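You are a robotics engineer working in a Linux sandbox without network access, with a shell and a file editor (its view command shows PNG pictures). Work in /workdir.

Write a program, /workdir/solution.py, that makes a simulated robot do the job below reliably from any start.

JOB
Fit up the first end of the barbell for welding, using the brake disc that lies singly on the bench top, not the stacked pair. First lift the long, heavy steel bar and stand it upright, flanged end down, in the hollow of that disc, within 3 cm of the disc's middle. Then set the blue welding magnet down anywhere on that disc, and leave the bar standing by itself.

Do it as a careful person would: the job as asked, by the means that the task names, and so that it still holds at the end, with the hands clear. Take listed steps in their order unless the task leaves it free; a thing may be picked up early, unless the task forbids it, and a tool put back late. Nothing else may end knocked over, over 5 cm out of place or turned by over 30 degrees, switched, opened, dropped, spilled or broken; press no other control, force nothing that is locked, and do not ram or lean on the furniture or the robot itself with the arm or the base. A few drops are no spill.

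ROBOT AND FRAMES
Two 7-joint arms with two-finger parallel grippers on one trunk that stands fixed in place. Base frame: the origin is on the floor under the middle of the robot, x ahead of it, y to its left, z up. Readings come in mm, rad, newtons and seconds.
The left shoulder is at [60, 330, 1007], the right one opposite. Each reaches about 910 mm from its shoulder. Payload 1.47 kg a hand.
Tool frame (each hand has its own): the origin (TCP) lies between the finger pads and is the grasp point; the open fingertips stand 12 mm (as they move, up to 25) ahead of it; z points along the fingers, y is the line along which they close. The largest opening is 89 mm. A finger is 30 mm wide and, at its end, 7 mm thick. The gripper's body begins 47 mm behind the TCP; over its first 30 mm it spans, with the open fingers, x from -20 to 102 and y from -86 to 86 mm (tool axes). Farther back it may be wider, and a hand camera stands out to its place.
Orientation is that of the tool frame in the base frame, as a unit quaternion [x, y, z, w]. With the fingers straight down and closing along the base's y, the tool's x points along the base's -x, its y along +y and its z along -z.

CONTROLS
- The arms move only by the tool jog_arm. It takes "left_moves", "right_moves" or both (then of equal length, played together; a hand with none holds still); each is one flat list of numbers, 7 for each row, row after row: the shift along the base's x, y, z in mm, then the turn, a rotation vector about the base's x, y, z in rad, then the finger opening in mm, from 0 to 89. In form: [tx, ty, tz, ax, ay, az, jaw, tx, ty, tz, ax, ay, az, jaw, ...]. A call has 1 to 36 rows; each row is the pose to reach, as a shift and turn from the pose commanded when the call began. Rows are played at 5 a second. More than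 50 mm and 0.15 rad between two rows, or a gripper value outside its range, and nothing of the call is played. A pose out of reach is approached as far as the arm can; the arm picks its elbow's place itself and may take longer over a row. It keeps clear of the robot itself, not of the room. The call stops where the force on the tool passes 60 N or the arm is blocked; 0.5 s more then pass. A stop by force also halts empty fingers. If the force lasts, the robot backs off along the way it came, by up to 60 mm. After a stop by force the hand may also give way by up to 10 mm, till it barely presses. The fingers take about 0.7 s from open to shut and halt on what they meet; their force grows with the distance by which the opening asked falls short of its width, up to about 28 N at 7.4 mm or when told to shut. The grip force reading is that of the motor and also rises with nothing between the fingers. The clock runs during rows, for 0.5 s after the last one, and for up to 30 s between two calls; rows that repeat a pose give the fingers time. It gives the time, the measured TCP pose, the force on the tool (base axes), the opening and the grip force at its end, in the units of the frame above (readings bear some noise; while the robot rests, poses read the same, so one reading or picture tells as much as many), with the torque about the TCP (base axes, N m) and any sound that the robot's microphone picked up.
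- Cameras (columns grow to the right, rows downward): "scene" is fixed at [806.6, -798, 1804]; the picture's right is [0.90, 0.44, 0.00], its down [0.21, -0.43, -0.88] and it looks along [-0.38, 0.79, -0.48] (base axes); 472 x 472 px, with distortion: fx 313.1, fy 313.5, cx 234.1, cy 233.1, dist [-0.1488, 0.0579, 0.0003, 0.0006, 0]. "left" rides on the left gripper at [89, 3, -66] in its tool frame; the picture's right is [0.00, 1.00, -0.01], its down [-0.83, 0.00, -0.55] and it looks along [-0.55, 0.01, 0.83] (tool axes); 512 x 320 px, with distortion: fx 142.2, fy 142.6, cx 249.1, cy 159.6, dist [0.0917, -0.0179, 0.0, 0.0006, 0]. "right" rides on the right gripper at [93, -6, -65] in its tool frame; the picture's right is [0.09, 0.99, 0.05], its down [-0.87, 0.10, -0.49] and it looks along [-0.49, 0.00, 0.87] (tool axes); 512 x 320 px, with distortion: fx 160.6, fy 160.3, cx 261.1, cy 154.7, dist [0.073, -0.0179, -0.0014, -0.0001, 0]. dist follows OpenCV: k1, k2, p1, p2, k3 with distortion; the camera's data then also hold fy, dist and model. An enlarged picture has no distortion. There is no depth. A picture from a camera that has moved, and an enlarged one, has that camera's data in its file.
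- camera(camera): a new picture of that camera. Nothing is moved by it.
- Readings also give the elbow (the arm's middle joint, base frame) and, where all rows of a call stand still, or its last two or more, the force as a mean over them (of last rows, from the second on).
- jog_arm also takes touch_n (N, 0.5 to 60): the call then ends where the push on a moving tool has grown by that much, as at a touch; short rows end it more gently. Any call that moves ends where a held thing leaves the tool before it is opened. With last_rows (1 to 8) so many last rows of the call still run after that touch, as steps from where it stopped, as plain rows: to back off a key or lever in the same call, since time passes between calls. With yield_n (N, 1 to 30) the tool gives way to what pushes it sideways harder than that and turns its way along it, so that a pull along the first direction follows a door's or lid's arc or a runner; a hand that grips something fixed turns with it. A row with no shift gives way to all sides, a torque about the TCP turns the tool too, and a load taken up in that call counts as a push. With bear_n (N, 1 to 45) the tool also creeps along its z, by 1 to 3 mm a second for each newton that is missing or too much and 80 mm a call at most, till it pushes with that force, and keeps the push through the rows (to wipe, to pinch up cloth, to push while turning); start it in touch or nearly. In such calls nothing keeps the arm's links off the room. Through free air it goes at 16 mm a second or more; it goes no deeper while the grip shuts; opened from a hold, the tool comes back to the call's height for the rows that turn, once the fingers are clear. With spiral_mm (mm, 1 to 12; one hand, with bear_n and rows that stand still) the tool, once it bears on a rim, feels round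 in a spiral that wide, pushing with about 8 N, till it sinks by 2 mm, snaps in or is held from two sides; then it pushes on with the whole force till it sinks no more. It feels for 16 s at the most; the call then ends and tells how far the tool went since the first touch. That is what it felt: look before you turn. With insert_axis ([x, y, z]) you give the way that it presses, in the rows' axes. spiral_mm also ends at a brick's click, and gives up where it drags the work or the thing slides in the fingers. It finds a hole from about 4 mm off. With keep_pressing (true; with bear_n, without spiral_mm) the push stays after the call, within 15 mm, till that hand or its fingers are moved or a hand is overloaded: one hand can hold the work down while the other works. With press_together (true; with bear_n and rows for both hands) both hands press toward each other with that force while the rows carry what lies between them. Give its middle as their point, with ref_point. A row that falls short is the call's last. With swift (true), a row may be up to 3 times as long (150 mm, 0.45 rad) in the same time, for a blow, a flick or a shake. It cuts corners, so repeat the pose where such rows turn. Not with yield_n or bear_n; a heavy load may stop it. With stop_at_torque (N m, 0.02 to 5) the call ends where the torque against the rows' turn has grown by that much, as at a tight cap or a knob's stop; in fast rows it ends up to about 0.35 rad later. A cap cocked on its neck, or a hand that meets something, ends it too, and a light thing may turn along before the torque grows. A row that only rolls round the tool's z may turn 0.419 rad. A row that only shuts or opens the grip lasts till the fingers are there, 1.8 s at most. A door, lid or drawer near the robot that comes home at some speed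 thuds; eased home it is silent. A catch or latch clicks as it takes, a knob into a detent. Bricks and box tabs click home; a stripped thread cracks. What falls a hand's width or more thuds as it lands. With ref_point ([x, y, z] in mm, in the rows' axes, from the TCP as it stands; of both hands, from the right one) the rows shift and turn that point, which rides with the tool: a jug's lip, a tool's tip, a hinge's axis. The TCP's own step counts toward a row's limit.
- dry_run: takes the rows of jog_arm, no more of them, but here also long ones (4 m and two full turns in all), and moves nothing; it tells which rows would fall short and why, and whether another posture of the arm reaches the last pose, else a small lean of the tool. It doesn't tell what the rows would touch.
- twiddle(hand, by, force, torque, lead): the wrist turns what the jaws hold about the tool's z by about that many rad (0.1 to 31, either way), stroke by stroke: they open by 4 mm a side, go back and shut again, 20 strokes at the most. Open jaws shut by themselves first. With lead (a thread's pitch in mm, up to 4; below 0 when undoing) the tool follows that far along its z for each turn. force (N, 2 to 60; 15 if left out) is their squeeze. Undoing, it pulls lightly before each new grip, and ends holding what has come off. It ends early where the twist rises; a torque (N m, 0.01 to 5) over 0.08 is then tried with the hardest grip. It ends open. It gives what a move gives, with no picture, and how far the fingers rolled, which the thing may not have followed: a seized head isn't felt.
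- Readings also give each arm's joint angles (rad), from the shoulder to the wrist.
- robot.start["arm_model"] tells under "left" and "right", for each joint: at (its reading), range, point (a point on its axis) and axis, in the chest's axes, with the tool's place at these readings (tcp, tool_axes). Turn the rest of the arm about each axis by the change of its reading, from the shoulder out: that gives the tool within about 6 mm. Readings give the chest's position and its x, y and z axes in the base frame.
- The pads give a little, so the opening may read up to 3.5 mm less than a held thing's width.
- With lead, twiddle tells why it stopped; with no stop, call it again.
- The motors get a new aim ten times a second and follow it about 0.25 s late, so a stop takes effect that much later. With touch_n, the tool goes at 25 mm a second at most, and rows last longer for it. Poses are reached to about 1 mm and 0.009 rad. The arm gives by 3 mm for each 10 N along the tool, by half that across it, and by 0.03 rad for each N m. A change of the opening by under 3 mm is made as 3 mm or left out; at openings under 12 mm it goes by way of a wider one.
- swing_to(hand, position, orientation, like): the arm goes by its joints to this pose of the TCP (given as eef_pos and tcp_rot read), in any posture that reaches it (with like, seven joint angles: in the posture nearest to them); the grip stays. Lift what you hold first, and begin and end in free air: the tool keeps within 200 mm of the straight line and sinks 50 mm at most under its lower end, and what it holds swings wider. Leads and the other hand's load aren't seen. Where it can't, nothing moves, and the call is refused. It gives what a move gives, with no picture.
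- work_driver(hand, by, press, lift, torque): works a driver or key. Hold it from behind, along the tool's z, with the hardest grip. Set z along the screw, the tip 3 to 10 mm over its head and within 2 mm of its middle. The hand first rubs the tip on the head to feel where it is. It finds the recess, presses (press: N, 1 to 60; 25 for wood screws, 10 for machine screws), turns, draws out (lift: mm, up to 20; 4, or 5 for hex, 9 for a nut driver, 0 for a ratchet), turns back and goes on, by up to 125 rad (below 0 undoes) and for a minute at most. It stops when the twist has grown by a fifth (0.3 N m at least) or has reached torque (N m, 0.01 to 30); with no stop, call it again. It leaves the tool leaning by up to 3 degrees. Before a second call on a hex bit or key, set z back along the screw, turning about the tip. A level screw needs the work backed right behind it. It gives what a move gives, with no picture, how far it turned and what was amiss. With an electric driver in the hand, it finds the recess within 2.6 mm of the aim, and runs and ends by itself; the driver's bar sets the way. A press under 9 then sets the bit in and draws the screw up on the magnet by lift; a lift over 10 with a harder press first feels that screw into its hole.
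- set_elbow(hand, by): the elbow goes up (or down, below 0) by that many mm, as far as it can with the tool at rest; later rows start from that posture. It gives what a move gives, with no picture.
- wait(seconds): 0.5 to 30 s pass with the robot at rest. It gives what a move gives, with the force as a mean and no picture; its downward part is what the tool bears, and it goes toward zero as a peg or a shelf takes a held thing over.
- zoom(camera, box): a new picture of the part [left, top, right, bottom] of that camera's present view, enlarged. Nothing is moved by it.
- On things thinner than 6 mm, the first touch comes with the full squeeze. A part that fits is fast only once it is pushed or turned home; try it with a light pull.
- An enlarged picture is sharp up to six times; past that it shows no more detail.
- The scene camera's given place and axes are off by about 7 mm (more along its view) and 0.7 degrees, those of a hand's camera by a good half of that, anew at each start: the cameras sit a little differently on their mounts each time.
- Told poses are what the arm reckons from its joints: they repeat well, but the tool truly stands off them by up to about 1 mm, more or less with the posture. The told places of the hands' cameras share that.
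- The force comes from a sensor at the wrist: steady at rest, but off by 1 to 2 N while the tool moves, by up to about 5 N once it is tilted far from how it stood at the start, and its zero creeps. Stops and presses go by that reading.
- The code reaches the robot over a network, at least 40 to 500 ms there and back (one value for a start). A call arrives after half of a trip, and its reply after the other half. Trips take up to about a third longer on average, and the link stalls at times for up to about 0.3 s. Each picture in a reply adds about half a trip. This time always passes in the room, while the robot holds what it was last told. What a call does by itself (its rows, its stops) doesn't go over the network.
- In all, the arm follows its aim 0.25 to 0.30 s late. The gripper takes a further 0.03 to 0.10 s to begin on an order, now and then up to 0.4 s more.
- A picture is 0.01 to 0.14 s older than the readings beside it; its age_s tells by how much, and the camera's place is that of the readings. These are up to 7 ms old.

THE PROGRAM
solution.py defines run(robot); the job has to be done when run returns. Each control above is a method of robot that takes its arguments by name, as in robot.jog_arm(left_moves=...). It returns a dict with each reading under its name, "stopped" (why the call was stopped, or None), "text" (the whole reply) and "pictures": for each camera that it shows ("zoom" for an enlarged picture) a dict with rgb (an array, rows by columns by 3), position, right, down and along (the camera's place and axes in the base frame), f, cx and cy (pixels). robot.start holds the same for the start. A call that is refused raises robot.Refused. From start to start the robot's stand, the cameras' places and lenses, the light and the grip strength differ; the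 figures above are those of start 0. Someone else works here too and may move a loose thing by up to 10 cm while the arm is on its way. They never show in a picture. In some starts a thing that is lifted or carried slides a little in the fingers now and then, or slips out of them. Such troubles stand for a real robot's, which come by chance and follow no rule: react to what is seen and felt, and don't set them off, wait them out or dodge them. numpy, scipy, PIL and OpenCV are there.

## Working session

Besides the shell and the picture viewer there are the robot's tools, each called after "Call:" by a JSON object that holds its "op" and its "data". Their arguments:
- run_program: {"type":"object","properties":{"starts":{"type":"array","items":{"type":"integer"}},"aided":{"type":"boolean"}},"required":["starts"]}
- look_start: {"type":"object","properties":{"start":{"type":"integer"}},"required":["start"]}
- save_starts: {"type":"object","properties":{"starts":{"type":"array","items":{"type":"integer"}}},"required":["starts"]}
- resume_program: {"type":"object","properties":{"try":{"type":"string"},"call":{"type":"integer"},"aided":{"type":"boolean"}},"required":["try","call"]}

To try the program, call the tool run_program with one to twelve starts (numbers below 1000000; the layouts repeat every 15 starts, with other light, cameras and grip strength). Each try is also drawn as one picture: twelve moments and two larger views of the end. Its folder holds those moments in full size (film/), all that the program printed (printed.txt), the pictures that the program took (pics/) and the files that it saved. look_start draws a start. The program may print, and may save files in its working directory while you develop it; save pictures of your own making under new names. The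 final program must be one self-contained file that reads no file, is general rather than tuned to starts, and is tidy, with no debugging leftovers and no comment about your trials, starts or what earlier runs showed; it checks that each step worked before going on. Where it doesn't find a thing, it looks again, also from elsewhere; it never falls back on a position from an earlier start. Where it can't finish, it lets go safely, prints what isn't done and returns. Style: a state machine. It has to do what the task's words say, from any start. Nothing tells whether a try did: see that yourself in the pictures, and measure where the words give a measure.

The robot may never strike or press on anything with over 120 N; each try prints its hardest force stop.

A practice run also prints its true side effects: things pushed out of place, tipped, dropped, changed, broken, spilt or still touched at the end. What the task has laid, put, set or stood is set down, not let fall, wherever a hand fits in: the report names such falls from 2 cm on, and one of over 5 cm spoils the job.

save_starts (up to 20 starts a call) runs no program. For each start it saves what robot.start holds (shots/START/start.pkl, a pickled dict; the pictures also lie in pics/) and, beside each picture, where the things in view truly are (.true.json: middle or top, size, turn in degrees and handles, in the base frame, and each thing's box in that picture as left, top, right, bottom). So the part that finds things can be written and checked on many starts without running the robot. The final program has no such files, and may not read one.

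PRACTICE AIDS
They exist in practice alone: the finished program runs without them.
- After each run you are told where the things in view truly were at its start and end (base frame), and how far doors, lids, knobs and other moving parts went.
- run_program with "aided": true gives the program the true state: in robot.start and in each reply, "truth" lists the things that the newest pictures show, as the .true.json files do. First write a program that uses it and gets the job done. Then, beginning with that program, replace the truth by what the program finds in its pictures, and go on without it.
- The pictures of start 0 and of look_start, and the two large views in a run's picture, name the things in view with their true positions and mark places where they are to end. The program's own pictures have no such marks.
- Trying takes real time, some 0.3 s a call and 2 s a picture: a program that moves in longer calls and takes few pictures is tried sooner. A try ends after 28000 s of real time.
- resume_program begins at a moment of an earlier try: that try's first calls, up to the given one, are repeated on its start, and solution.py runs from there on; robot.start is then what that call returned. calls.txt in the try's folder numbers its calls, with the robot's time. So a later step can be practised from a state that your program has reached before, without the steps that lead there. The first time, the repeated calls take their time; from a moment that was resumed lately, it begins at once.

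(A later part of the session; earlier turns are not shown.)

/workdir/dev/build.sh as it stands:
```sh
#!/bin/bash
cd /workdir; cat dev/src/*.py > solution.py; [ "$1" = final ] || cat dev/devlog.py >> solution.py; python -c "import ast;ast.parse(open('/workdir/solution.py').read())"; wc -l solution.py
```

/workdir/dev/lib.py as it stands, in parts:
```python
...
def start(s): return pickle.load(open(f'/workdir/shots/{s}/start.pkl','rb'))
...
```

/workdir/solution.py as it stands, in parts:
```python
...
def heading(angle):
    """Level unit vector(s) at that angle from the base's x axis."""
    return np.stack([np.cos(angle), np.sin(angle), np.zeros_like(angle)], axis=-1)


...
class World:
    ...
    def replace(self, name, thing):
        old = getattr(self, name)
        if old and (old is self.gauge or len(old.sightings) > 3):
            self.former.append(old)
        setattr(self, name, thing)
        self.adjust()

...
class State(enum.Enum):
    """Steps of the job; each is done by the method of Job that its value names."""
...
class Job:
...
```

View /workdir/runs/048_start407/film.png

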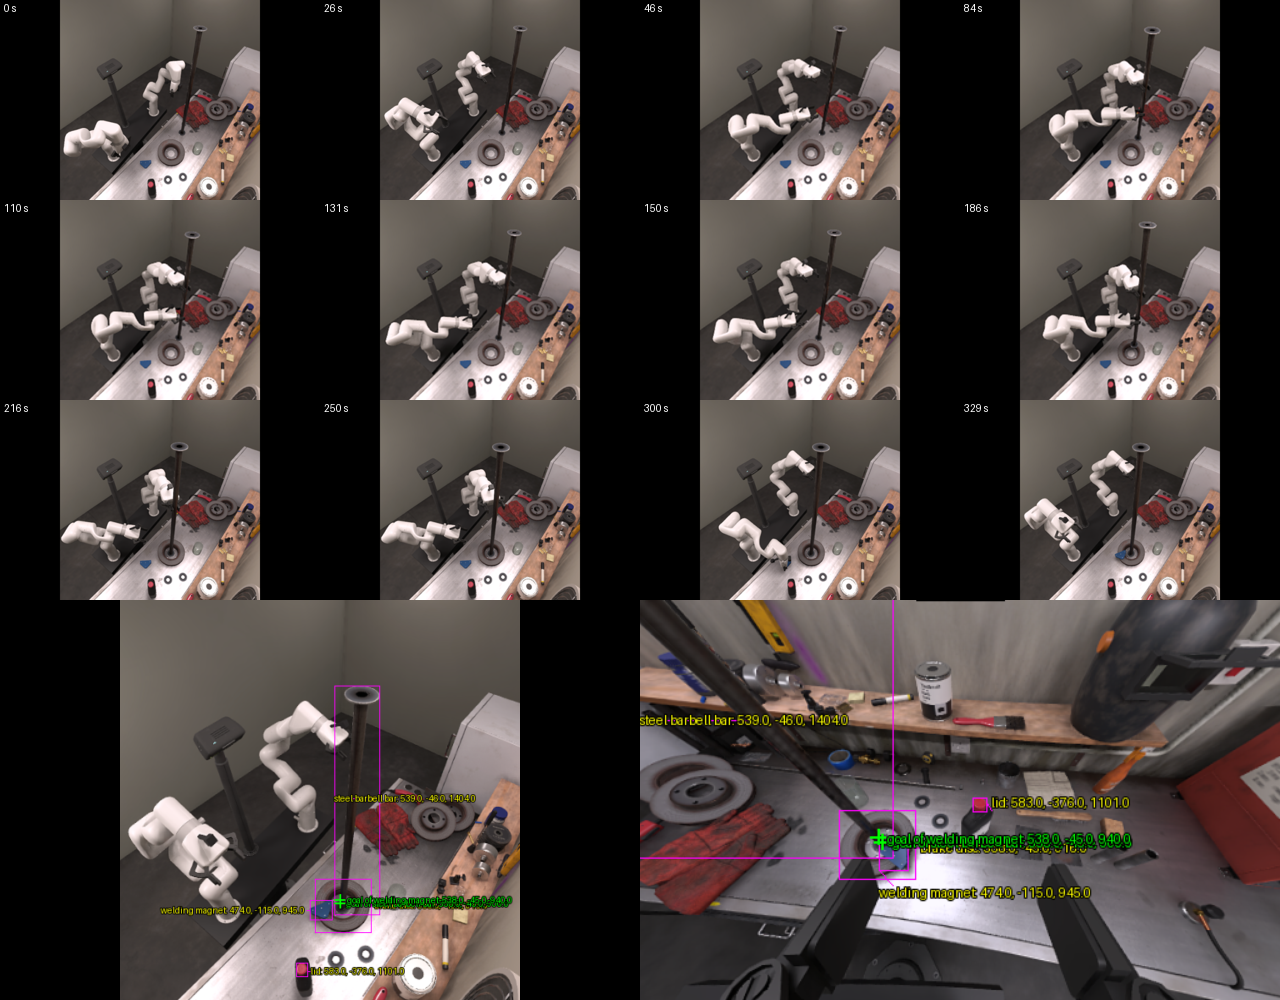

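View /workdir/runs/048_start411/film.png

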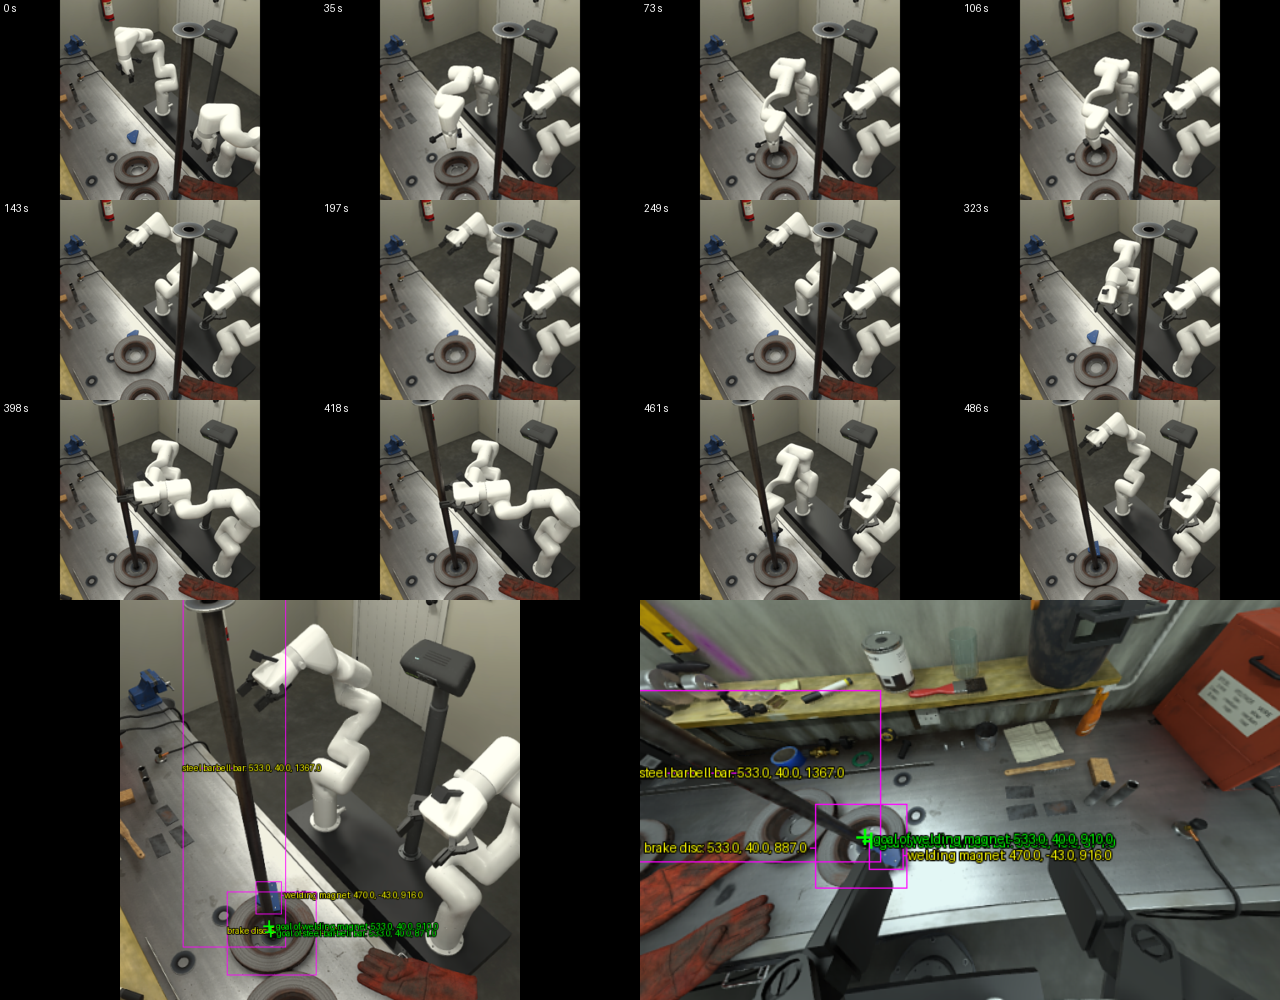

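Call:
{"op": "run_program", "data": {"starts": [417,418,419,420,421,422,423,424,425,426,427,428]}}

```text
start 417: the program ran to its end; ended at 235 s after 166 calls; force stops 0; side effects: none; picture: runs/049_start417/film.png
truly, at the start (base frame, mm): steel barbell bar middle [585.0, 540.0, 1516.0], turned -84.0 degrees; rusty disc hub top [669.0, 276.0, 972.0], turned -96.0 degrees; welding magnet middle [560.0, 30.0, 972.0], turned -84.0 degrees; brake disc middle [669.0, 276.0, 989.0], turned -84.0 degrees
truly, at the end (base frame, mm): steel barbell bar middle [668.0, 278.0, 1524.0], turned -107.0 degrees; rusty disc hub top [669.0, 276.0, 972.0], turned -96.0 degrees; welding magnet middle [618.0, 191.0, 1022.0], turned -87.0 degrees; brake disc middle [669.0, 276.0, 989.0], turned -84.0 degrees
truly, parts that move: front hinge leaf turns from 0 (shut) to 180 (open) degrees: -0 at the start, -0 to -0 on the way, -0 at the end; back hinge leaf turns from 0 (shut) to 180 (open) degrees: -0 at the start, -0 to -0 on the way, -0 at the end; top drawer slides from 0 (shut) to 408 (open) mm: 0 at the start, 0 to 0 on the way, 0 at the end
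The right hand cannot reach: the left one bears the bar alone, over its rated payload.
Done: the bar stands 3 mm from the disc's middle, the magnet lies on the disc.

start 418: the program ran to its end; ended at 192 s after 135 calls; force stops 0; side effects: none; picture: runs/049_start418/film.png
truly, at the start (base frame, mm): steel barbell bar middle [473.0, 220.0, 1213.0], turned -92.0 degrees; rusty disc hub top [513.0, -14.0, 778.0], turned -104.0 degrees; welding magnet middle [390.0, -210.0, 779.0], turned -92.0 degrees; brake disc middle [513.0, -14.0, 792.0], turned -92.0 degrees
truly, at the end (base frame, mm): steel barbell bar middle [513.0, -12.0, 1219.0], turned -115.0 degrees; rusty disc hub top [513.0, -14.0, 778.0], turned -104.0 degrees; welding magnet middle [452.0, -86.0, 819.0], turned -72.0 degrees; brake disc middle [513.0, -14.0, 792.0], turned -92.0 degrees
truly, parts that move: thumb screw turns from 0 (shut) to 720 (open) degrees: 0 at the start, 0 to 0 on the way, 0 at the end; front hinge leaf turns from 0 (shut) to 180 (open) degrees: -0 at the start, -0 to -0 on the way, -0 at the end; back hinge leaf turns from 0 (shut) to 180 (open) degrees: -0 at the start, -0 to -0 on the way, -0 at the end; top drawer slides from 0 (shut) to 350 (open) mm: 0 at the start, 0 to 0 on the way, 0 at the end; second drawer slides from 0 (shut) to 350 (open) mm: 0 at the start, 0 to 0 on the way, 0 at the end
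Done: the bar stands 2 mm from the disc's middle, the magnet lies on the disc.

start 419: the program ran to its end; ended at 256 s after 155 calls; force stops 0; side effects: none; picture: runs/049_start419/film.png
truly, at the start (base frame, mm): steel barbell bar middle [250.0, 739.0, 1566.0], turned -39.0 degrees; rusty disc hub top [495.0, 615.0, 1006.0], turned -51.0 degrees; welding magnet middle [593.0, 366.0, 1006.0], turned -39.0 degrees; brake disc middle [495.0, 615.0, 1024.0], turned -39.0 degrees
truly, at the end (base frame, mm): steel barbell bar middle [496.0, 613.0, 1573.0], turned -65.0 degrees; rusty disc hub top [495.0, 615.0, 1006.0], turned -51.0 degrees; welding magnet middle [520.0, 520.0, 1057.0], turned -42.0 degrees; brake disc middle [495.0, 615.0, 1024.0], turned -39.0 degrees
truly, parts that move: thumb screw turns from 0 (shut) to 720 (open) degrees: 0 at the start, 0 to 0 on the way, 0 at the end; front hinge leaf turns from 0 (shut) to 180 (open) degrees: -0 at the start, -0 to -0 on the way, -0 at the end; back hinge leaf turns from 0 (shut) to 180 (open) degrees: -0 at the start, -0 to -0 on the way, -0 at the end; top drawer slides from 0 (shut) to 405 (open) mm: 0 at the start, 0 to 0 on the way, 0 at the end
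The right hand cannot reach: the left one bears the bar alone, over its rated payload.
Done: the bar stands 3 mm from the disc's middle, the magnet lies on the disc.

start 420: the program ran to its end; ended at 218 s after 132 calls; force stops 0; side effects: none; picture: runs/049_start420/film.png
truly, at the start (base frame, mm): steel barbell bar middle [550.0, 232.0, 1329.0], turned -84.0 degrees; rusty disc hub top [625.0, 3.0, 854.0], turned -96.0 degrees; welding magnet middle [531.0, -211.0, 855.0], turned -84.0 degrees; brake disc middle [625.0, 3.0, 870.0], turned -84.0 degrees; welding gauntlet middle [456.0, 399.0, 861.0]
truly, at the end (base frame, mm): steel barbell bar middle [624.0, 3.0, 1335.0], turned -106.0 degrees; rusty disc hub top [625.0, 3.0, 854.0], turned -96.0 degrees; welding magnet middle [579.0, -72.0, 898.0], turned -87.0 degrees; brake disc middle [625.0, 3.0, 870.0], turned -84.0 degrees
truly, parts that move: front hinge leaf turns from 0 (shut) to 180 (open) degrees: -0 at the start, -0 to -0 on the way, -0 at the end; thumb screw turns from 0 (shut) to 720 (open) degrees: 0 at the start, 0 to 0 on the way, 0 at the end; back hinge leaf turns from 0 (shut) to 180 (open) degrees: -0 at the start, -0 to -0 on the way, -0 at the end; top drawer slides from 0 (shut) to 355 (open) mm: 45.6 at the start, 45.6 to 45.6 on the way, 45.6 at the end
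Done: the bar stands 1 mm from the disc's middle, the magnet lies on the disc.

start 421: the program ran to its end; ended at 201 s after 139 calls; force stops 0; side effects: none; picture: runs/049_start421/film.png
truly, at the start (base frame, mm): steel barbell bar middle [475.0, 323.0, 1395.0], turned -94.0 degrees; rusty disc hub top [513.0, 53.0, 899.0], turned -106.0 degrees; welding magnet middle [366.0, -167.0, 900.0], turned -94.0 degrees; brake disc middle [513.0, 53.0, 916.0], turned -94.0 degrees; welding gauntlet middle [446.0, 559.0, 908.0]; steel practice plate middle [526.0, -488.0, 895.0], turned -109.0 degrees; spare wire spool middle [661.0, 319.0, 945.0], turned -125.0 degrees
truly, at the end (base frame, mm): steel barbell bar middle [514.0, 53.0, 1402.0], turned -121.0 degrees; rusty disc hub top [513.0, 53.0, 899.0], turned -106.0 degrees; welding magnet middle [443.0, -29.0, 946.0], turned -74.0 degrees; brake disc middle [513.0, 53.0, 916.0], turned -94.0 degrees
truly, parts that move: top drawer slides from 0 (shut) to 401 (open) mm: 0 at the start, 0 to 0 on the way, 0 at the end; front hinge leaf turns from 0 (shut) to 180 (open) degrees: -0 at the start, -0 to -0 on the way, -0 at the end; thumb screw turns from 0 (shut) to 720 (open) degrees: 0 at the start, 0 to 0 on the way, 0 at the end; back hinge leaf turns from 0 (shut) to 180 (open) degrees: -0 at the start, -0 to -0 on the way, -0 at the end
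Done: the bar stands 2 mm from the disc's middle, the magnet lies on the disc.

start 422: the program ran to its end; ended at 207 s after 134 calls; force stops 0; side effects: none; picture: runs/049_start422/film.png
truly, at the start (base frame, mm): steel barbell bar middle [514.0, 194.0, 1398.0], turned -96.0 degrees; rusty disc hub top [538.0, -45.0, 900.0], turned -108.0 degrees; welding magnet middle [402.0, -234.0, 900.0], turned -96.0 degrees; brake disc middle [538.0, -45.0, 916.0], turned -96.0 degrees; lid middle [583.0, -376.0, 1101.0], turned 132.0 degrees; welding gauntlet middle [443.0, 359.0, 907.0]; motor oil bottle middle [583.0, -376.0, 1001.0], turned 132.0 degrees; welding gauntlet middle [525.0, 463.0, 907.0]; lid middle [729.0, -290.0, 1131.0], turned -115.0 degrees; steel practice plate middle [524.0, -559.0, 896.0], turned -93.0 degrees
truly, at the end (base frame, mm): steel barbell bar middle [539.0, -45.0, 1404.0], turned -119.0 degrees; rusty disc hub top [538.0, -45.0, 900.0], turned -108.0 degrees; welding magnet middle [474.0, -115.0, 945.0], turned -76.0 degrees; brake disc middle [538.0, -45.0, 916.0], turned -96.0 degrees; lid middle [583.0, -376.0, 1101.0], turned 132.0 degrees
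truly, parts that move: front hinge leaf turns from 0 (shut) to 180 (open) degrees: -0 at the start, -0 to -0 on the way, -0 at the end; thumb screw turns from 0 (shut) to 720 (open) degrees: 0 at the start, 0 to 0 on the way, 0 at the end; back hinge leaf turns from 0 (shut) to 180 (open) degrees: -0 at the start, -0 to -0 on the way, -0 at the end; top drawer slides from 0 (shut) to 354 (open) mm: 0 at the start, 0 to 0 on the way, 0 at the end; second drawer slides from 0 (shut) to 354 (open) mm: 0 at the start, 0 to 0 on the way, 0 at the end
Done: the bar stands 1 mm from the disc's middle, the magnet lies on the disc.

start 423: the program ran to its end; ended at 191 s after 135 calls; force stops 0; side effects: none; picture: runs/049_start423/film.png
truly, at the start (base frame, mm): steel barbell bar middle [552.0, 300.0, 1387.0], turned -92.0 degrees; rusty disc hub top [593.0, 62.0, 890.0], turned -104.0 degrees; welding magnet middle [469.0, -136.0, 890.0], turned -92.0 degrees; brake disc middle [593.0, 62.0, 906.0], turned -92.0 degrees; welding gauntlet middle [520.0, 508.0, 897.0]
truly, at the end (base frame, mm): steel barbell bar middle [594.0, 61.0, 1394.0], turned -106.0 degrees; rusty disc hub top [593.0, 62.0, 890.0], turned -104.0 degrees; welding magnet middle [535.0, -10.0, 935.0], turned -72.0 degrees; brake disc middle [593.0, 62.0, 906.0], turned -92.0 degrees
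truly, parts that move: front hinge leaf turns from 0 (shut) to 180 (open) degrees: -0 at the start, -0 to -0 on the way, -0 at the end; thumb screw turns from 0 (shut) to 720 (open) degrees: 0 at the start, 0 to 0 on the way, 0 at the end; back hinge leaf turns from 0 (shut) to 180 (open) degrees: -0 at the start, -0 to -0 on the way, -0 at the end; top drawer slides from 0 (shut) to 355 (open) mm: 0 at the start, 0 to 0 on the way, 0 at the end
Done: the bar stands 2 mm from the disc's middle, the magnet lies on the disc.

start 424: the program ran to its end; ended at 204 s after 147 calls; force stops 0; side effects: none; picture: runs/049_start424/film.png
truly, at the start (base frame, mm): steel barbell bar middle [529.0, 316.0, 1332.0], turned -87.0 degrees; rusty disc hub top [587.0, 85.0, 852.0], turned -99.0 degrees; welding magnet middle [481.0, -120.0, 853.0], turned -87.0 degrees; brake disc middle [587.0, 85.0, 868.0], turned -87.0 degrees; welding gauntlet middle [481.0, 519.0, 859.0]; lid middle [739.0, 354.0, 1050.0], turned 17.0 degrees
truly, at the end (base frame, mm): steel barbell bar middle [587.0, 85.0, 1338.0], turned -102.0 degrees; rusty disc hub top [587.0, 85.0, 852.0], turned -99.0 degrees; welding magnet middle [561.0, 2.0, 896.0], turned -74.0 degrees; brake disc middle [587.0, 85.0, 868.0], turned -87.0 degrees
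truly, parts that move: front hinge leaf turns from 0 (shut) to 180 (open) degrees: -0 at the start, -0 to -0 on the way, -0 at the end; thumb screw turns from 0 (shut) to 720 (open) degrees: 0 at the start, 0 to 0 on the way, 0 at the end; back hinge leaf turns from 0 (shut) to 180 (open) degrees: -0 at the start, -0 to -0 on the way, -0 at the end; top drawer slides from 0 (shut) to 351 (open) mm: 0 at the start, 0 to 0 on the way, 0 at the end
Done: the bar stands 1 mm from the disc's middle, the magnet lies on the disc.

start 425: the program ran to its end; ended at 190 s after 117 calls; force stops 0; side effects: none; picture: runs/049_start425/film.png
truly, at the start (base frame, mm): steel barbell bar middle [580.0, 164.0, 1520.0], turned -90.0 degrees; rusty disc hub top [636.0, -103.0, 975.0], turned -102.0 degrees; welding magnet middle [505.0, -334.0, 976.0], turned -90.0 degrees; brake disc middle [636.0, -103.0, 993.0], turned -90.0 degrees; welding gauntlet middle [534.0, 398.0, 983.0]; welding gauntlet middle [586.0, 550.0, 983.0]; lid middle [725.0, -421.0, 1100.0], turned 64.0 degrees; spanner middle [455.0, 309.0, 823.0], turned 6.0 degrees; spanner middle [455.0, 368.0, 823.0], turned 3.0 degrees; cross screwdriver middle [466.0, 225.0, 835.0], turned -2.0 degrees; top drawer middle [469.0, 182.0, 843.0], slid to 62.6 (shut 0.0, open 403.0); flat screwdriver middle [466.0, 161.0, 837.0], turned 3.0 degrees
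truly, at the end (base frame, mm): steel barbell bar middle [636.0, -101.0, 1528.0], turned -114.0 degrees; rusty disc hub top [636.0, -103.0, 975.0], turned -102.0 degrees; welding magnet middle [577.0, -179.0, 1025.0], turned -93.0 degrees; brake disc middle [636.0, -103.0, 993.0], turned -90.0 degrees
truly, parts that move: top drawer slides from 0 (shut) to 403 (open) mm: 62.6 at the start, 62.6 to 62.6 on the way, 62.6 at the end; front hinge leaf turns from 0 (shut) to 180 (open) degrees: -0 at the start, -0 to -0 on the way, -0 at the end; thumb screw turns from 0 (shut) to 720 (open) degrees: 0 at the start, 0 to 0 on the way, 0 at the end; back hinge leaf turns from 0 (shut) to 180 (open) degrees: -0 at the start, -0 to -0 on the way, -0 at the end
Done: the bar stands 1 mm from the disc's middle, the magnet lies on the disc.

start 426: the program ran to its end; ended at 536 s after 266 calls; force stops 0; side effects: disc was pushed out of place; picture: runs/049_start426/film.png
truly, at the start (base frame, mm): steel barbell bar middle [454.0, 316.0, 1360.0], turned -104.0 degrees; rusty disc hub top [544.0, 72.0, 894.0], turned -101.0 degrees; welding magnet middle [418.0, -155.0, 872.0], turned -89.0 degrees; brake disc middle [542.0, 67.0, 909.0], turned -89.0 degrees; welding gauntlet middle [302.0, 410.0, 878.0]; welding gauntlet middle [485.0, 556.0, 878.0]; brake disc middle [616.0, 255.0, 887.0], turned 142.0 degrees
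truly, at the end (base frame, mm): steel barbell bar middle [534.0, 36.0, 1367.0], turned -127.0 degrees; rusty disc hub top [535.0, 36.0, 871.0], turned -99.0 degrees; welding magnet middle [470.0, -45.0, 916.0], turned -71.0 degrees; brake disc middle [535.0, 36.0, 887.0], turned -87.0 degrees
truly, parts that move: front hinge leaf turns from 0 (shut) to 180 (open) degrees: -0 at the start, -0 to -0 on the way, -0 at the end; top drawer slides from 0 (shut) to 391 (open) mm: 0 at the start, 0 to 0 on the way, 0 at the end; second drawer slides from 0 (shut) to 391 (open) mm: 0 at the start, 0 to 0 on the way, 0 at the end; back hinge leaf turns from 0 (shut) to 180 (open) degrees: -0 at the start, -0 to -0 on the way, -0 at the end
Done: the bar stands 2 mm from the disc's middle, the magnet lies on the disc.

start 427: the program ran to its end; ended at 183 s after 129 calls; force stops 0; side effects: none; picture: runs/049_start427/film.png
truly, at the start (base frame, mm): steel barbell bar middle [487.0, 297.0, 1215.0], turned -89.0 degrees; rusty disc hub top [540.0, 62.0, 780.0], turned -101.0 degrees; welding magnet middle [427.0, -143.0, 781.0], turned -89.0 degrees; brake disc middle [540.0, 62.0, 794.0], turned -89.0 degrees
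truly, at the end (base frame, mm): steel barbell bar middle [541.0, 64.0, 1221.0], turned -106.0 degrees; rusty disc hub top [540.0, 62.0, 780.0], turned -101.0 degrees; welding magnet middle [483.0, -16.0, 821.0], turned -70.0 degrees; brake disc middle [540.0, 62.0, 794.0], turned -89.0 degrees
truly, parts that move: front hinge leaf turns from 0 (shut) to 180 (open) degrees: -0 at the start, -0 to -0 on the way, -0 at the end; thumb screw turns from 0 (shut) to 720 (open) degrees: 0 at the start, 0 to 0 on the way, 0 at the end; back hinge leaf turns from 0 (shut) to 180 (open) degrees: -0 at the start, -0 to -0 on the way, -0 at the end; top drawer slides from 0 (shut) to 356 (open) mm: 36.5 at the start, 36.5 to 36.5 on the way, 36.5 at the end
Done: the bar stands 5 mm from the disc's middle, the magnet lies on the disc.

start 428: the program ran to its end; ended at 224 s after 132 calls; force stops 0; side effects: none; picture: runs/049_start428/film.png
truly, at the start (base frame, mm): steel barbell bar middle [502.0, 287.0, 1231.0], turned -88.0 degrees; rusty disc hub top [563.0, 47.0, 792.0], turned -100.0 degrees; welding magnet middle [452.0, -167.0, 793.0], turned -88.0 degrees; brake disc middle [563.0, 47.0, 806.0], turned -88.0 degrees
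truly, at the end (base frame, mm): steel barbell bar middle [563.0, 47.0, 1237.0], turned -106.0 degrees; rusty disc hub top [563.0, 47.0, 792.0], turned -100.0 degrees; welding magnet middle [506.0, -35.0, 833.0], turned -68.0 degrees; brake disc middle [563.0, 47.0, 806.0], turned -88.0 degrees
truly, parts that move: front hinge leaf turns from 0 (shut) to 180 (open) degrees: -0 at the start, -0 to -0 on the way, -0 at the end; thumb screw turns from 0 (shut) to 720 (open) degrees: 0 at the start, 0 to 0 on the way, 0 at the end; back hinge leaf turns from 0 (shut) to 180 (open) degrees: -0 at the start, -0 to -0 on the way, -0 at the end; top drawer slides from 0 (shut) to 365 (open) mm: 0 at the start, 0 to 0 on the way, 0 at the end; second drawer slides from 0 (shut) to 365 (open) mm: 44.8 at the start, 44.8 to 44.8 on the way, 44.8 at the end
Done: the bar stands 1 mm from the disc's middle, the magnet lies on the disc.
```

```bash
cd /workdir && cp solution.py dev/sol_final_049.py && grep -rl "out of place" runs --include=*.txt --include=*.json | head; ls runs | awk -F_ '$1>=35 && $1<=41' | tr '\n' ' '; echo; ls runs/049_start426; for f in dev/e9.py dev/e10.py dev/e11.py dev/e12.py dev/e13.py; do echo "--- $f"; head -c 1500 $f; done
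```

```text
035_start154 035_start156 035_start171 036_start152 036_start156 036_start163 036_start171 037_start21 037_start36 037_start51 037_start6 037_start66 038_start156 038_start171 038_start21 038_start6 039_start156 039_start171 039_start36 039_start6 041_start162 041_start164 041_start165 041_start166 041_start167 041_start168 041_start169 041_start170 041_start177 041_start179 041_start201 041_start6 
calls.txt
film
film.png
pics
printed.txt
solution.py
--- dev/e9.py

np.set_printoptions(precision=1,suppress=True,linewidth=200)
def run(robot):
    robot.start['arm_model']=MODEL
    w=World(); b=Body(robot,w); H=['left']; arm=b.arms['left']; f=open('e.txt','w')
    def tr(): return [t for t in robot.camera(camera='scene')['truth'] if t['name'].startswith('steel barb')][0]
    def mid(): return np.array(tr()['centre'])
    for z,depth,sg in ((1400,28,1),):
        p=at_height(mid(),z); out=arm.outward(p)
        b.jog({'left':b.toward('left',p,tool_axes(out,0))},step=8)
        b.jog({'left':b.toward('left',p+depth*heading(out),tool_axes(out,0))},step=4)
        b.tare(H); b.grip(H,43); b.grip(H,0,pause=2)
        def show(tag):
            t=tr(); q=b.position('left'); r=turn_between(tool_axes(out,0),b.axes('left'))@tool_axes(out,0)
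            print(z,tag,f"w{b.width('left')} L{b.load('left'):.0f} T",b.torque('left')@b.axes('left'),'rot',r*57.3,f"depth {(q-t['centre'])@heading(out):.0f} slid {q[2]-z-t['centre'][2]+1566:.0f} tilt {t['tilt']}",file=f,flush=True)
        show('grip'); b.shift(H,12*UP,step=3); b.shift(H,30*UP,step=6,pause=3); show('up')
        b.shift(H,np.array([90,-45,0]),step=5)
        for k in range(3): b.rest(3); show('rest')
        for k in range(7): b.shift(H,np.array([9,-4.5,0]),step=5,pause=3,touch_n=6); show('go '+str(b.readings['stopped'])[:5]); b.rest(2); show('   rest')
        b.shift(H,np.array([-72,36,0]),step=5); show('back')
        b.shift(H,-100*UP,step=3,touch_n=6); print(b.readings['text'][-420:]); b.--- dev/e10.py

def run(robot):
    spy=_Spy(robot); job=Job(spy); spy.job=job; w=job.world; b=job.body
    spy.state='survey'; job.survey(); print(w.disc.state,w.bench)
    R=131; u=np.array([74,186,0])/200; hub=np.array(spy.T['rusty disc hub']['top']); rim=hub-12*u; h='right'; job.picker=h
    def show(t): 
        b.look('scene'); print(t,b.position(h),b.force(h),[(x['centre'],x['tilt']) for x in robot.camera(camera='scene')['truth'] if x['name']=='brake disc'],b.readings['stopped'])
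    b.travel(h,*(b.arms[h].posture(hub+z*UP,DOWNWARD,bearing(-u)) for z in (220,160)))
    b.grip([h],0); b.tare([h])
    b.jog({h:b.toward(h,at_height(hub,864+60),tool_axes(bearing(-u),DOWNWARD))},step=10,touch_n=6); show('over')
    b.shift([h],-50*UP,step=2,touch_n=4); show('touch'); b.shift([h],3*UP)
    goal=rim-(0.5*R+0.262*R-16)*u; d=at_height(goal-b.position(h),0)
    for k in range(8): b.shift([h],d/8,step=2); show(k)
    b.shift([h],9*UP)
    for k in range(5): b.shift([h],(0.747*R-32+35)*u/5,step=3); show(k)
    b.shift([h],-10*u); b.shift([h],150*UP); b.park(h); spy.state='after'; b.look(*HANDS,'scene')
--- dev/e11.py

def run(robot):
    spy=_Spy(robot); job=Job(spy); spy.job=job; w=job.world; b=job.body
    spy.state='survey'; job.survey(); c=spy.T['brake disc']['centre']; home=w.disc.place
    if spy.T['brake disc']['tilt']>3:
        for k in range(3): b.rest(20); b.look('scene'); print(spy.T['brake disc']['centre'],spy.T['brake disc']['tilt'])
    elif c[1]<-30:
        job._slide_disc(home+[38,0,0],5); print('38 only')
    else:
        job._slide_disc(home+[75,0,0],5); print(spy.T['brake disc']['centre']); job._slide_disc(home+[10,0,0],5); print('75 and back')
--- dev/e12.py

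KEY={(679, -799, 1963): 6, (678, 707, 2104): 21, (808, -750, 1961): 36, (390, -894, 1871): 51, (821, -629, 2083): 66, (835, 572, 2147): 156, (801, 753, 2000): 171}
def run(robot):
    spy=_Spy(robot); job=Job(spy); spy.job=job; w=job.world; b=job.body
    s=KEY[tuple(round(float(x)) for x in robot.start['pictures']['scene']['position'])]
    spy.state='survey'; job.survey(); c=np.array(spy.T['brake disc']['centre']); c2=np.array(spy.T['disc2']['centre']); u=heading(bearing(c2-c))
    try:
        if s==6: v=np.cross(u,UP); job._shove(w.disc.place+20*v,35,18*v)
        else:
            job._slide_disc(w.disc.place-78*u,3); job._slide_disc(c-{156:18,171:0,21:10}[s]*u,3)
    except Trouble as e: print(e)
    b.look('left','right','scene'); print(np.array(spy.T['brake disc']['centre'])-c,spy.T['brake disc']['tilt'],np.array(spy.T['disc2']['centre'])-c2)
--- dev/e13.py

def run(robot):
    spy=_Spy(robot); job=Job(spy); spy.job=job; w=job.world; b=job.body
    spy.state='survey'; job.survey(); c=np.array(spy.T['brake disc']['centre']); c2=np.array(spy.T['disc2']['centre']); u=heading(bearing(c2-c))
    hub=np.array(spy.T['rusty disc hub']['top'])
    w.replace('disc',Disc([*at_height(hub-31*u,960),131,0,0],[1e-3]*6)); tr=w.track
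    w.track=lambda n,*a,**k: 0.0 if n=='disc' else tr(n,*a,**k)
    def show(t):
        b.look('scene'); B=spy.T['steel barbell bar']; print(t,'bar-hub',(np.array(B['centre'])-spy.T['rusty disc hub']['top'])[:2],B['tilt'],B['foot_top_z'],'disc',spy.T['brake disc']['centre'],spy.T['brake disc']['tilt'],'seen foot',(w.bar.axis_at(890)-hub)[:2],w.bar.lean[:2]*57.3)
    st=State.PLAN_HOLDS
    try:
        while st is not State.CHECK_SEAT:
            spy.log('==',st.value); spy.state=st.value; st=getattr(job,st.value)()
        show('seated'); job.TOLERANCE=99; job.release_bar(); show('released'); b.rest(10); show('later')
    except Trouble as e: print(e); show('trouble')
```

```bash
cd /workdir && for r in $(ls runs | awk -F_start '$2%15==6'); do echo "$r: $(grep -o 'disc([^)]*)' runs/$r/log.txt 2>/dev/null | sed -n '1p;$p' | tr '\n' ' ') $(grep -o 'disc2([^)]*)' runs/$r/log.txt 2>/dev/null| sed -n '1p;$p' | tr '\n' ' ') | $(head -c 120 runs/$r/printed.txt | head -1)"; done
```

```text
002_start6:   | 
031_start6:   | 
032_start6: disc(542 67 909 834 -88 19) disc(518 12 887 864 -90 0)   | [541.2  59.7 905.6 130.5  -0.   -0. ] 860.7236360393372
033_start6:   | 
035_start156: disc(543 69 909 832 -88 19) disc(538 41 887 864 -89 0)  disc2(618 259 887 864 142 0) disc2(630 286 887 864 141 0)  | Done: the bar stands 1 mm from the disc's middle, the magnet lies on the disc.
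035_start171: disc(539 59 897 850 -89 8) disc(534 35 887 864 -87 0)  disc2(617 259 887 864 142 0) disc2(627 284 887 864 142 0)  | Done: the bar stands 5 mm from the disc's middle, the magnet lies on the disc.
036_start156:   | [543.0, 69.0, 909.0] 19
036_start171:   | [540.0, 62.0, 908.0] 18
037_start21: disc(541 66 909 833 -88 18) disc(497 -14 887 864 -88 0)   | Traceback (most recent call last):
037_start36: disc(541 65 908 834 -88 18) disc(496 -20 887 864 -88 0)   | Traceback (most recent call last):
037_start51: disc(542 66 909 833 -88 19) disc(529 42 896 852 -89 7)  disc2(616 254 887 864 142 0) disc2(616 254 887 864 142 0)  | [-13. -24. -13.] 7 [1. 0. 0.]
037_start6: disc(541 67 909 833 -88 19) disc(500 -10 887 864 -84 0)  disc2(617 257 887 864 142 0) disc2(617 257 887 864 142 0)  | Traceback (most recent call last):
037_start66: disc(540 61 897 850 -89 8) disc(537 54 897 851 -89 8)   | [ -5. -12. -12.] 8 [0. 0. 0.]
038_start156: disc(541 65 908 834 -88 18) disc(539 51 887 864 -92 0)  disc2(617 258 887 864 143 0) disc2(631 295 887 864 144 0)  | [ -4. -18. -22.] 0 [15. 41.  0.]
038_start171: disc(539 60 897 850 -89 8) disc(538 60 887 864 -94 0)  disc2(616 255 887 864 142 0) disc2(635 302 887 864 142 0)  | [ -2.  -2. -21.] 0 [19. 48.  0.]
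038_start21: disc(542 66 909 833 -88 19) disc(544 52 887 864 -91 0)  disc2(617 258 887 864 143 0) disc2(633 297 887 864 145 0)  | [  2. -15. -22.] 0 [17. 43.  0.]
038_start6:   | [0. 0. 0.] 19 [0. 0. 0.]
039_start156:   | seated bar-hub [-10. -28.] 0 [890.0, 1883.0] disc [543.0, 69.0, 909.0] 19 seen foot [ -9.6 -27.2] [0.  0.1]
039_start171: disc(540 61 897 850 -89 8) disc(540 61 897 850 -89 8)   | seated bar-hub [-15. -28.] 0 [896.0, 1888.0] disc [540.0, 61.0, 897.0] 8 seen foot [-14.8 -30.6] [-0.1 -0. ]
039_start36: disc(542 67 909 834 -88 19) disc(542 67 909 834 -88 19)   | seated bar-hub [-14. -27.] 0 [895.0, 1888.0] disc [542.0, 67.0, 909.0] 19 seen foot [-13.7 -29.8] [-0.2  0.2]
039_start6:   | seated bar-hub [-12. -30.] 0 [890.0, 1883.0] disc [543.0, 69.0, 909.0] 19 seen foot [-10.1 -27.5] [-0.1 -0.2]
041_start201: disc(540 64 908 834 -88 18) disc(538 39 887 864 -87 0)  disc2(616 255 887 864 142 0) disc2(631 288 887 864 141 0)  | Done: the bar stands 1 mm from the disc's middle, the magnet lies on the disc.
041_start6: disc(542 68 909 833 -88 19) disc(537 43 887 864 -89 0)  disc2(620 265 887 864 142 0) disc2(633 290 887 864 142 0)  | Done: the bar stands 3 mm from the disc's middle, the magnet lies on the disc.
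048_start411:   | Done: the bar stands 2 mm from the disc's middle, the magnet lies on the disc.
049_start426:   | Done: the bar stands 2 mm from the disc's middle, the magnet lies on the disc.head: cannot open 'runs/002_start6/printed.txt' for reading: No such file or directory
head: cannot open 'runs/031_start6/printed.txt' for reading: No such file or directory
head: cannot open 'runs/033_start6/printed.txt' for reading: No such file or directory
```

```bash
cd /workdir && cat > dev/e14.py <<'E'

_init=Job.__init__
def _init2(job,robot):
    _init(job,robot); w=job.world
    rng=np.random.default_rng(int(np.asarray(robot.start['pictures']['scene']['rgb']).sum()))
    plan={}
    def off():
        return rng.uniform(45,100)*heading(rng.uniform(-np.pi,np.pi))
    # name: (state after which the belief goes stale, number of blind looks)
    plan={'bar':['plan_holds',int(rng.integers(0,2)),off()],'disc':['plan_holds',int(rng.integers(0,2)),off()],'magnet':['find_magnet',int(rng.integers(0,2)),off()]}
    blind={}
    print({k:(v[1],v[2][:2].round().tolist()) for k,v in plan.items()})
    tr=w.track
    def track(name,*a,**k):
        if blind.get(name,0)>0: blind[name]-=1; return 0.0
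        return tr(name,*a,**k)
    w.track=track
    def hook(n):
        m=getattr(job,n)
        def g():
            r=m()
            for name in list(plan):
                st,nb,o=plan[name]
                if st==n and not (name=='disc' and job.visits[State.PLAN_HOLDS]<2):
                    th=getattr(w,name); s=th.state.copy(); s[:3]+=o
                    w.replace(name,type(th)(s,np.maximum(th.spread*0.5,1e-3))); blind[name]=nb; del plan[name]
            return r
        setattr(job,n,g)
    hook('plan_holds'); hook('find_magnet')
Job.__init__=_init2
E
bash dev/build.sh; cat dev/e14.py >> solution.py
```

```text
1663 solution.py
```

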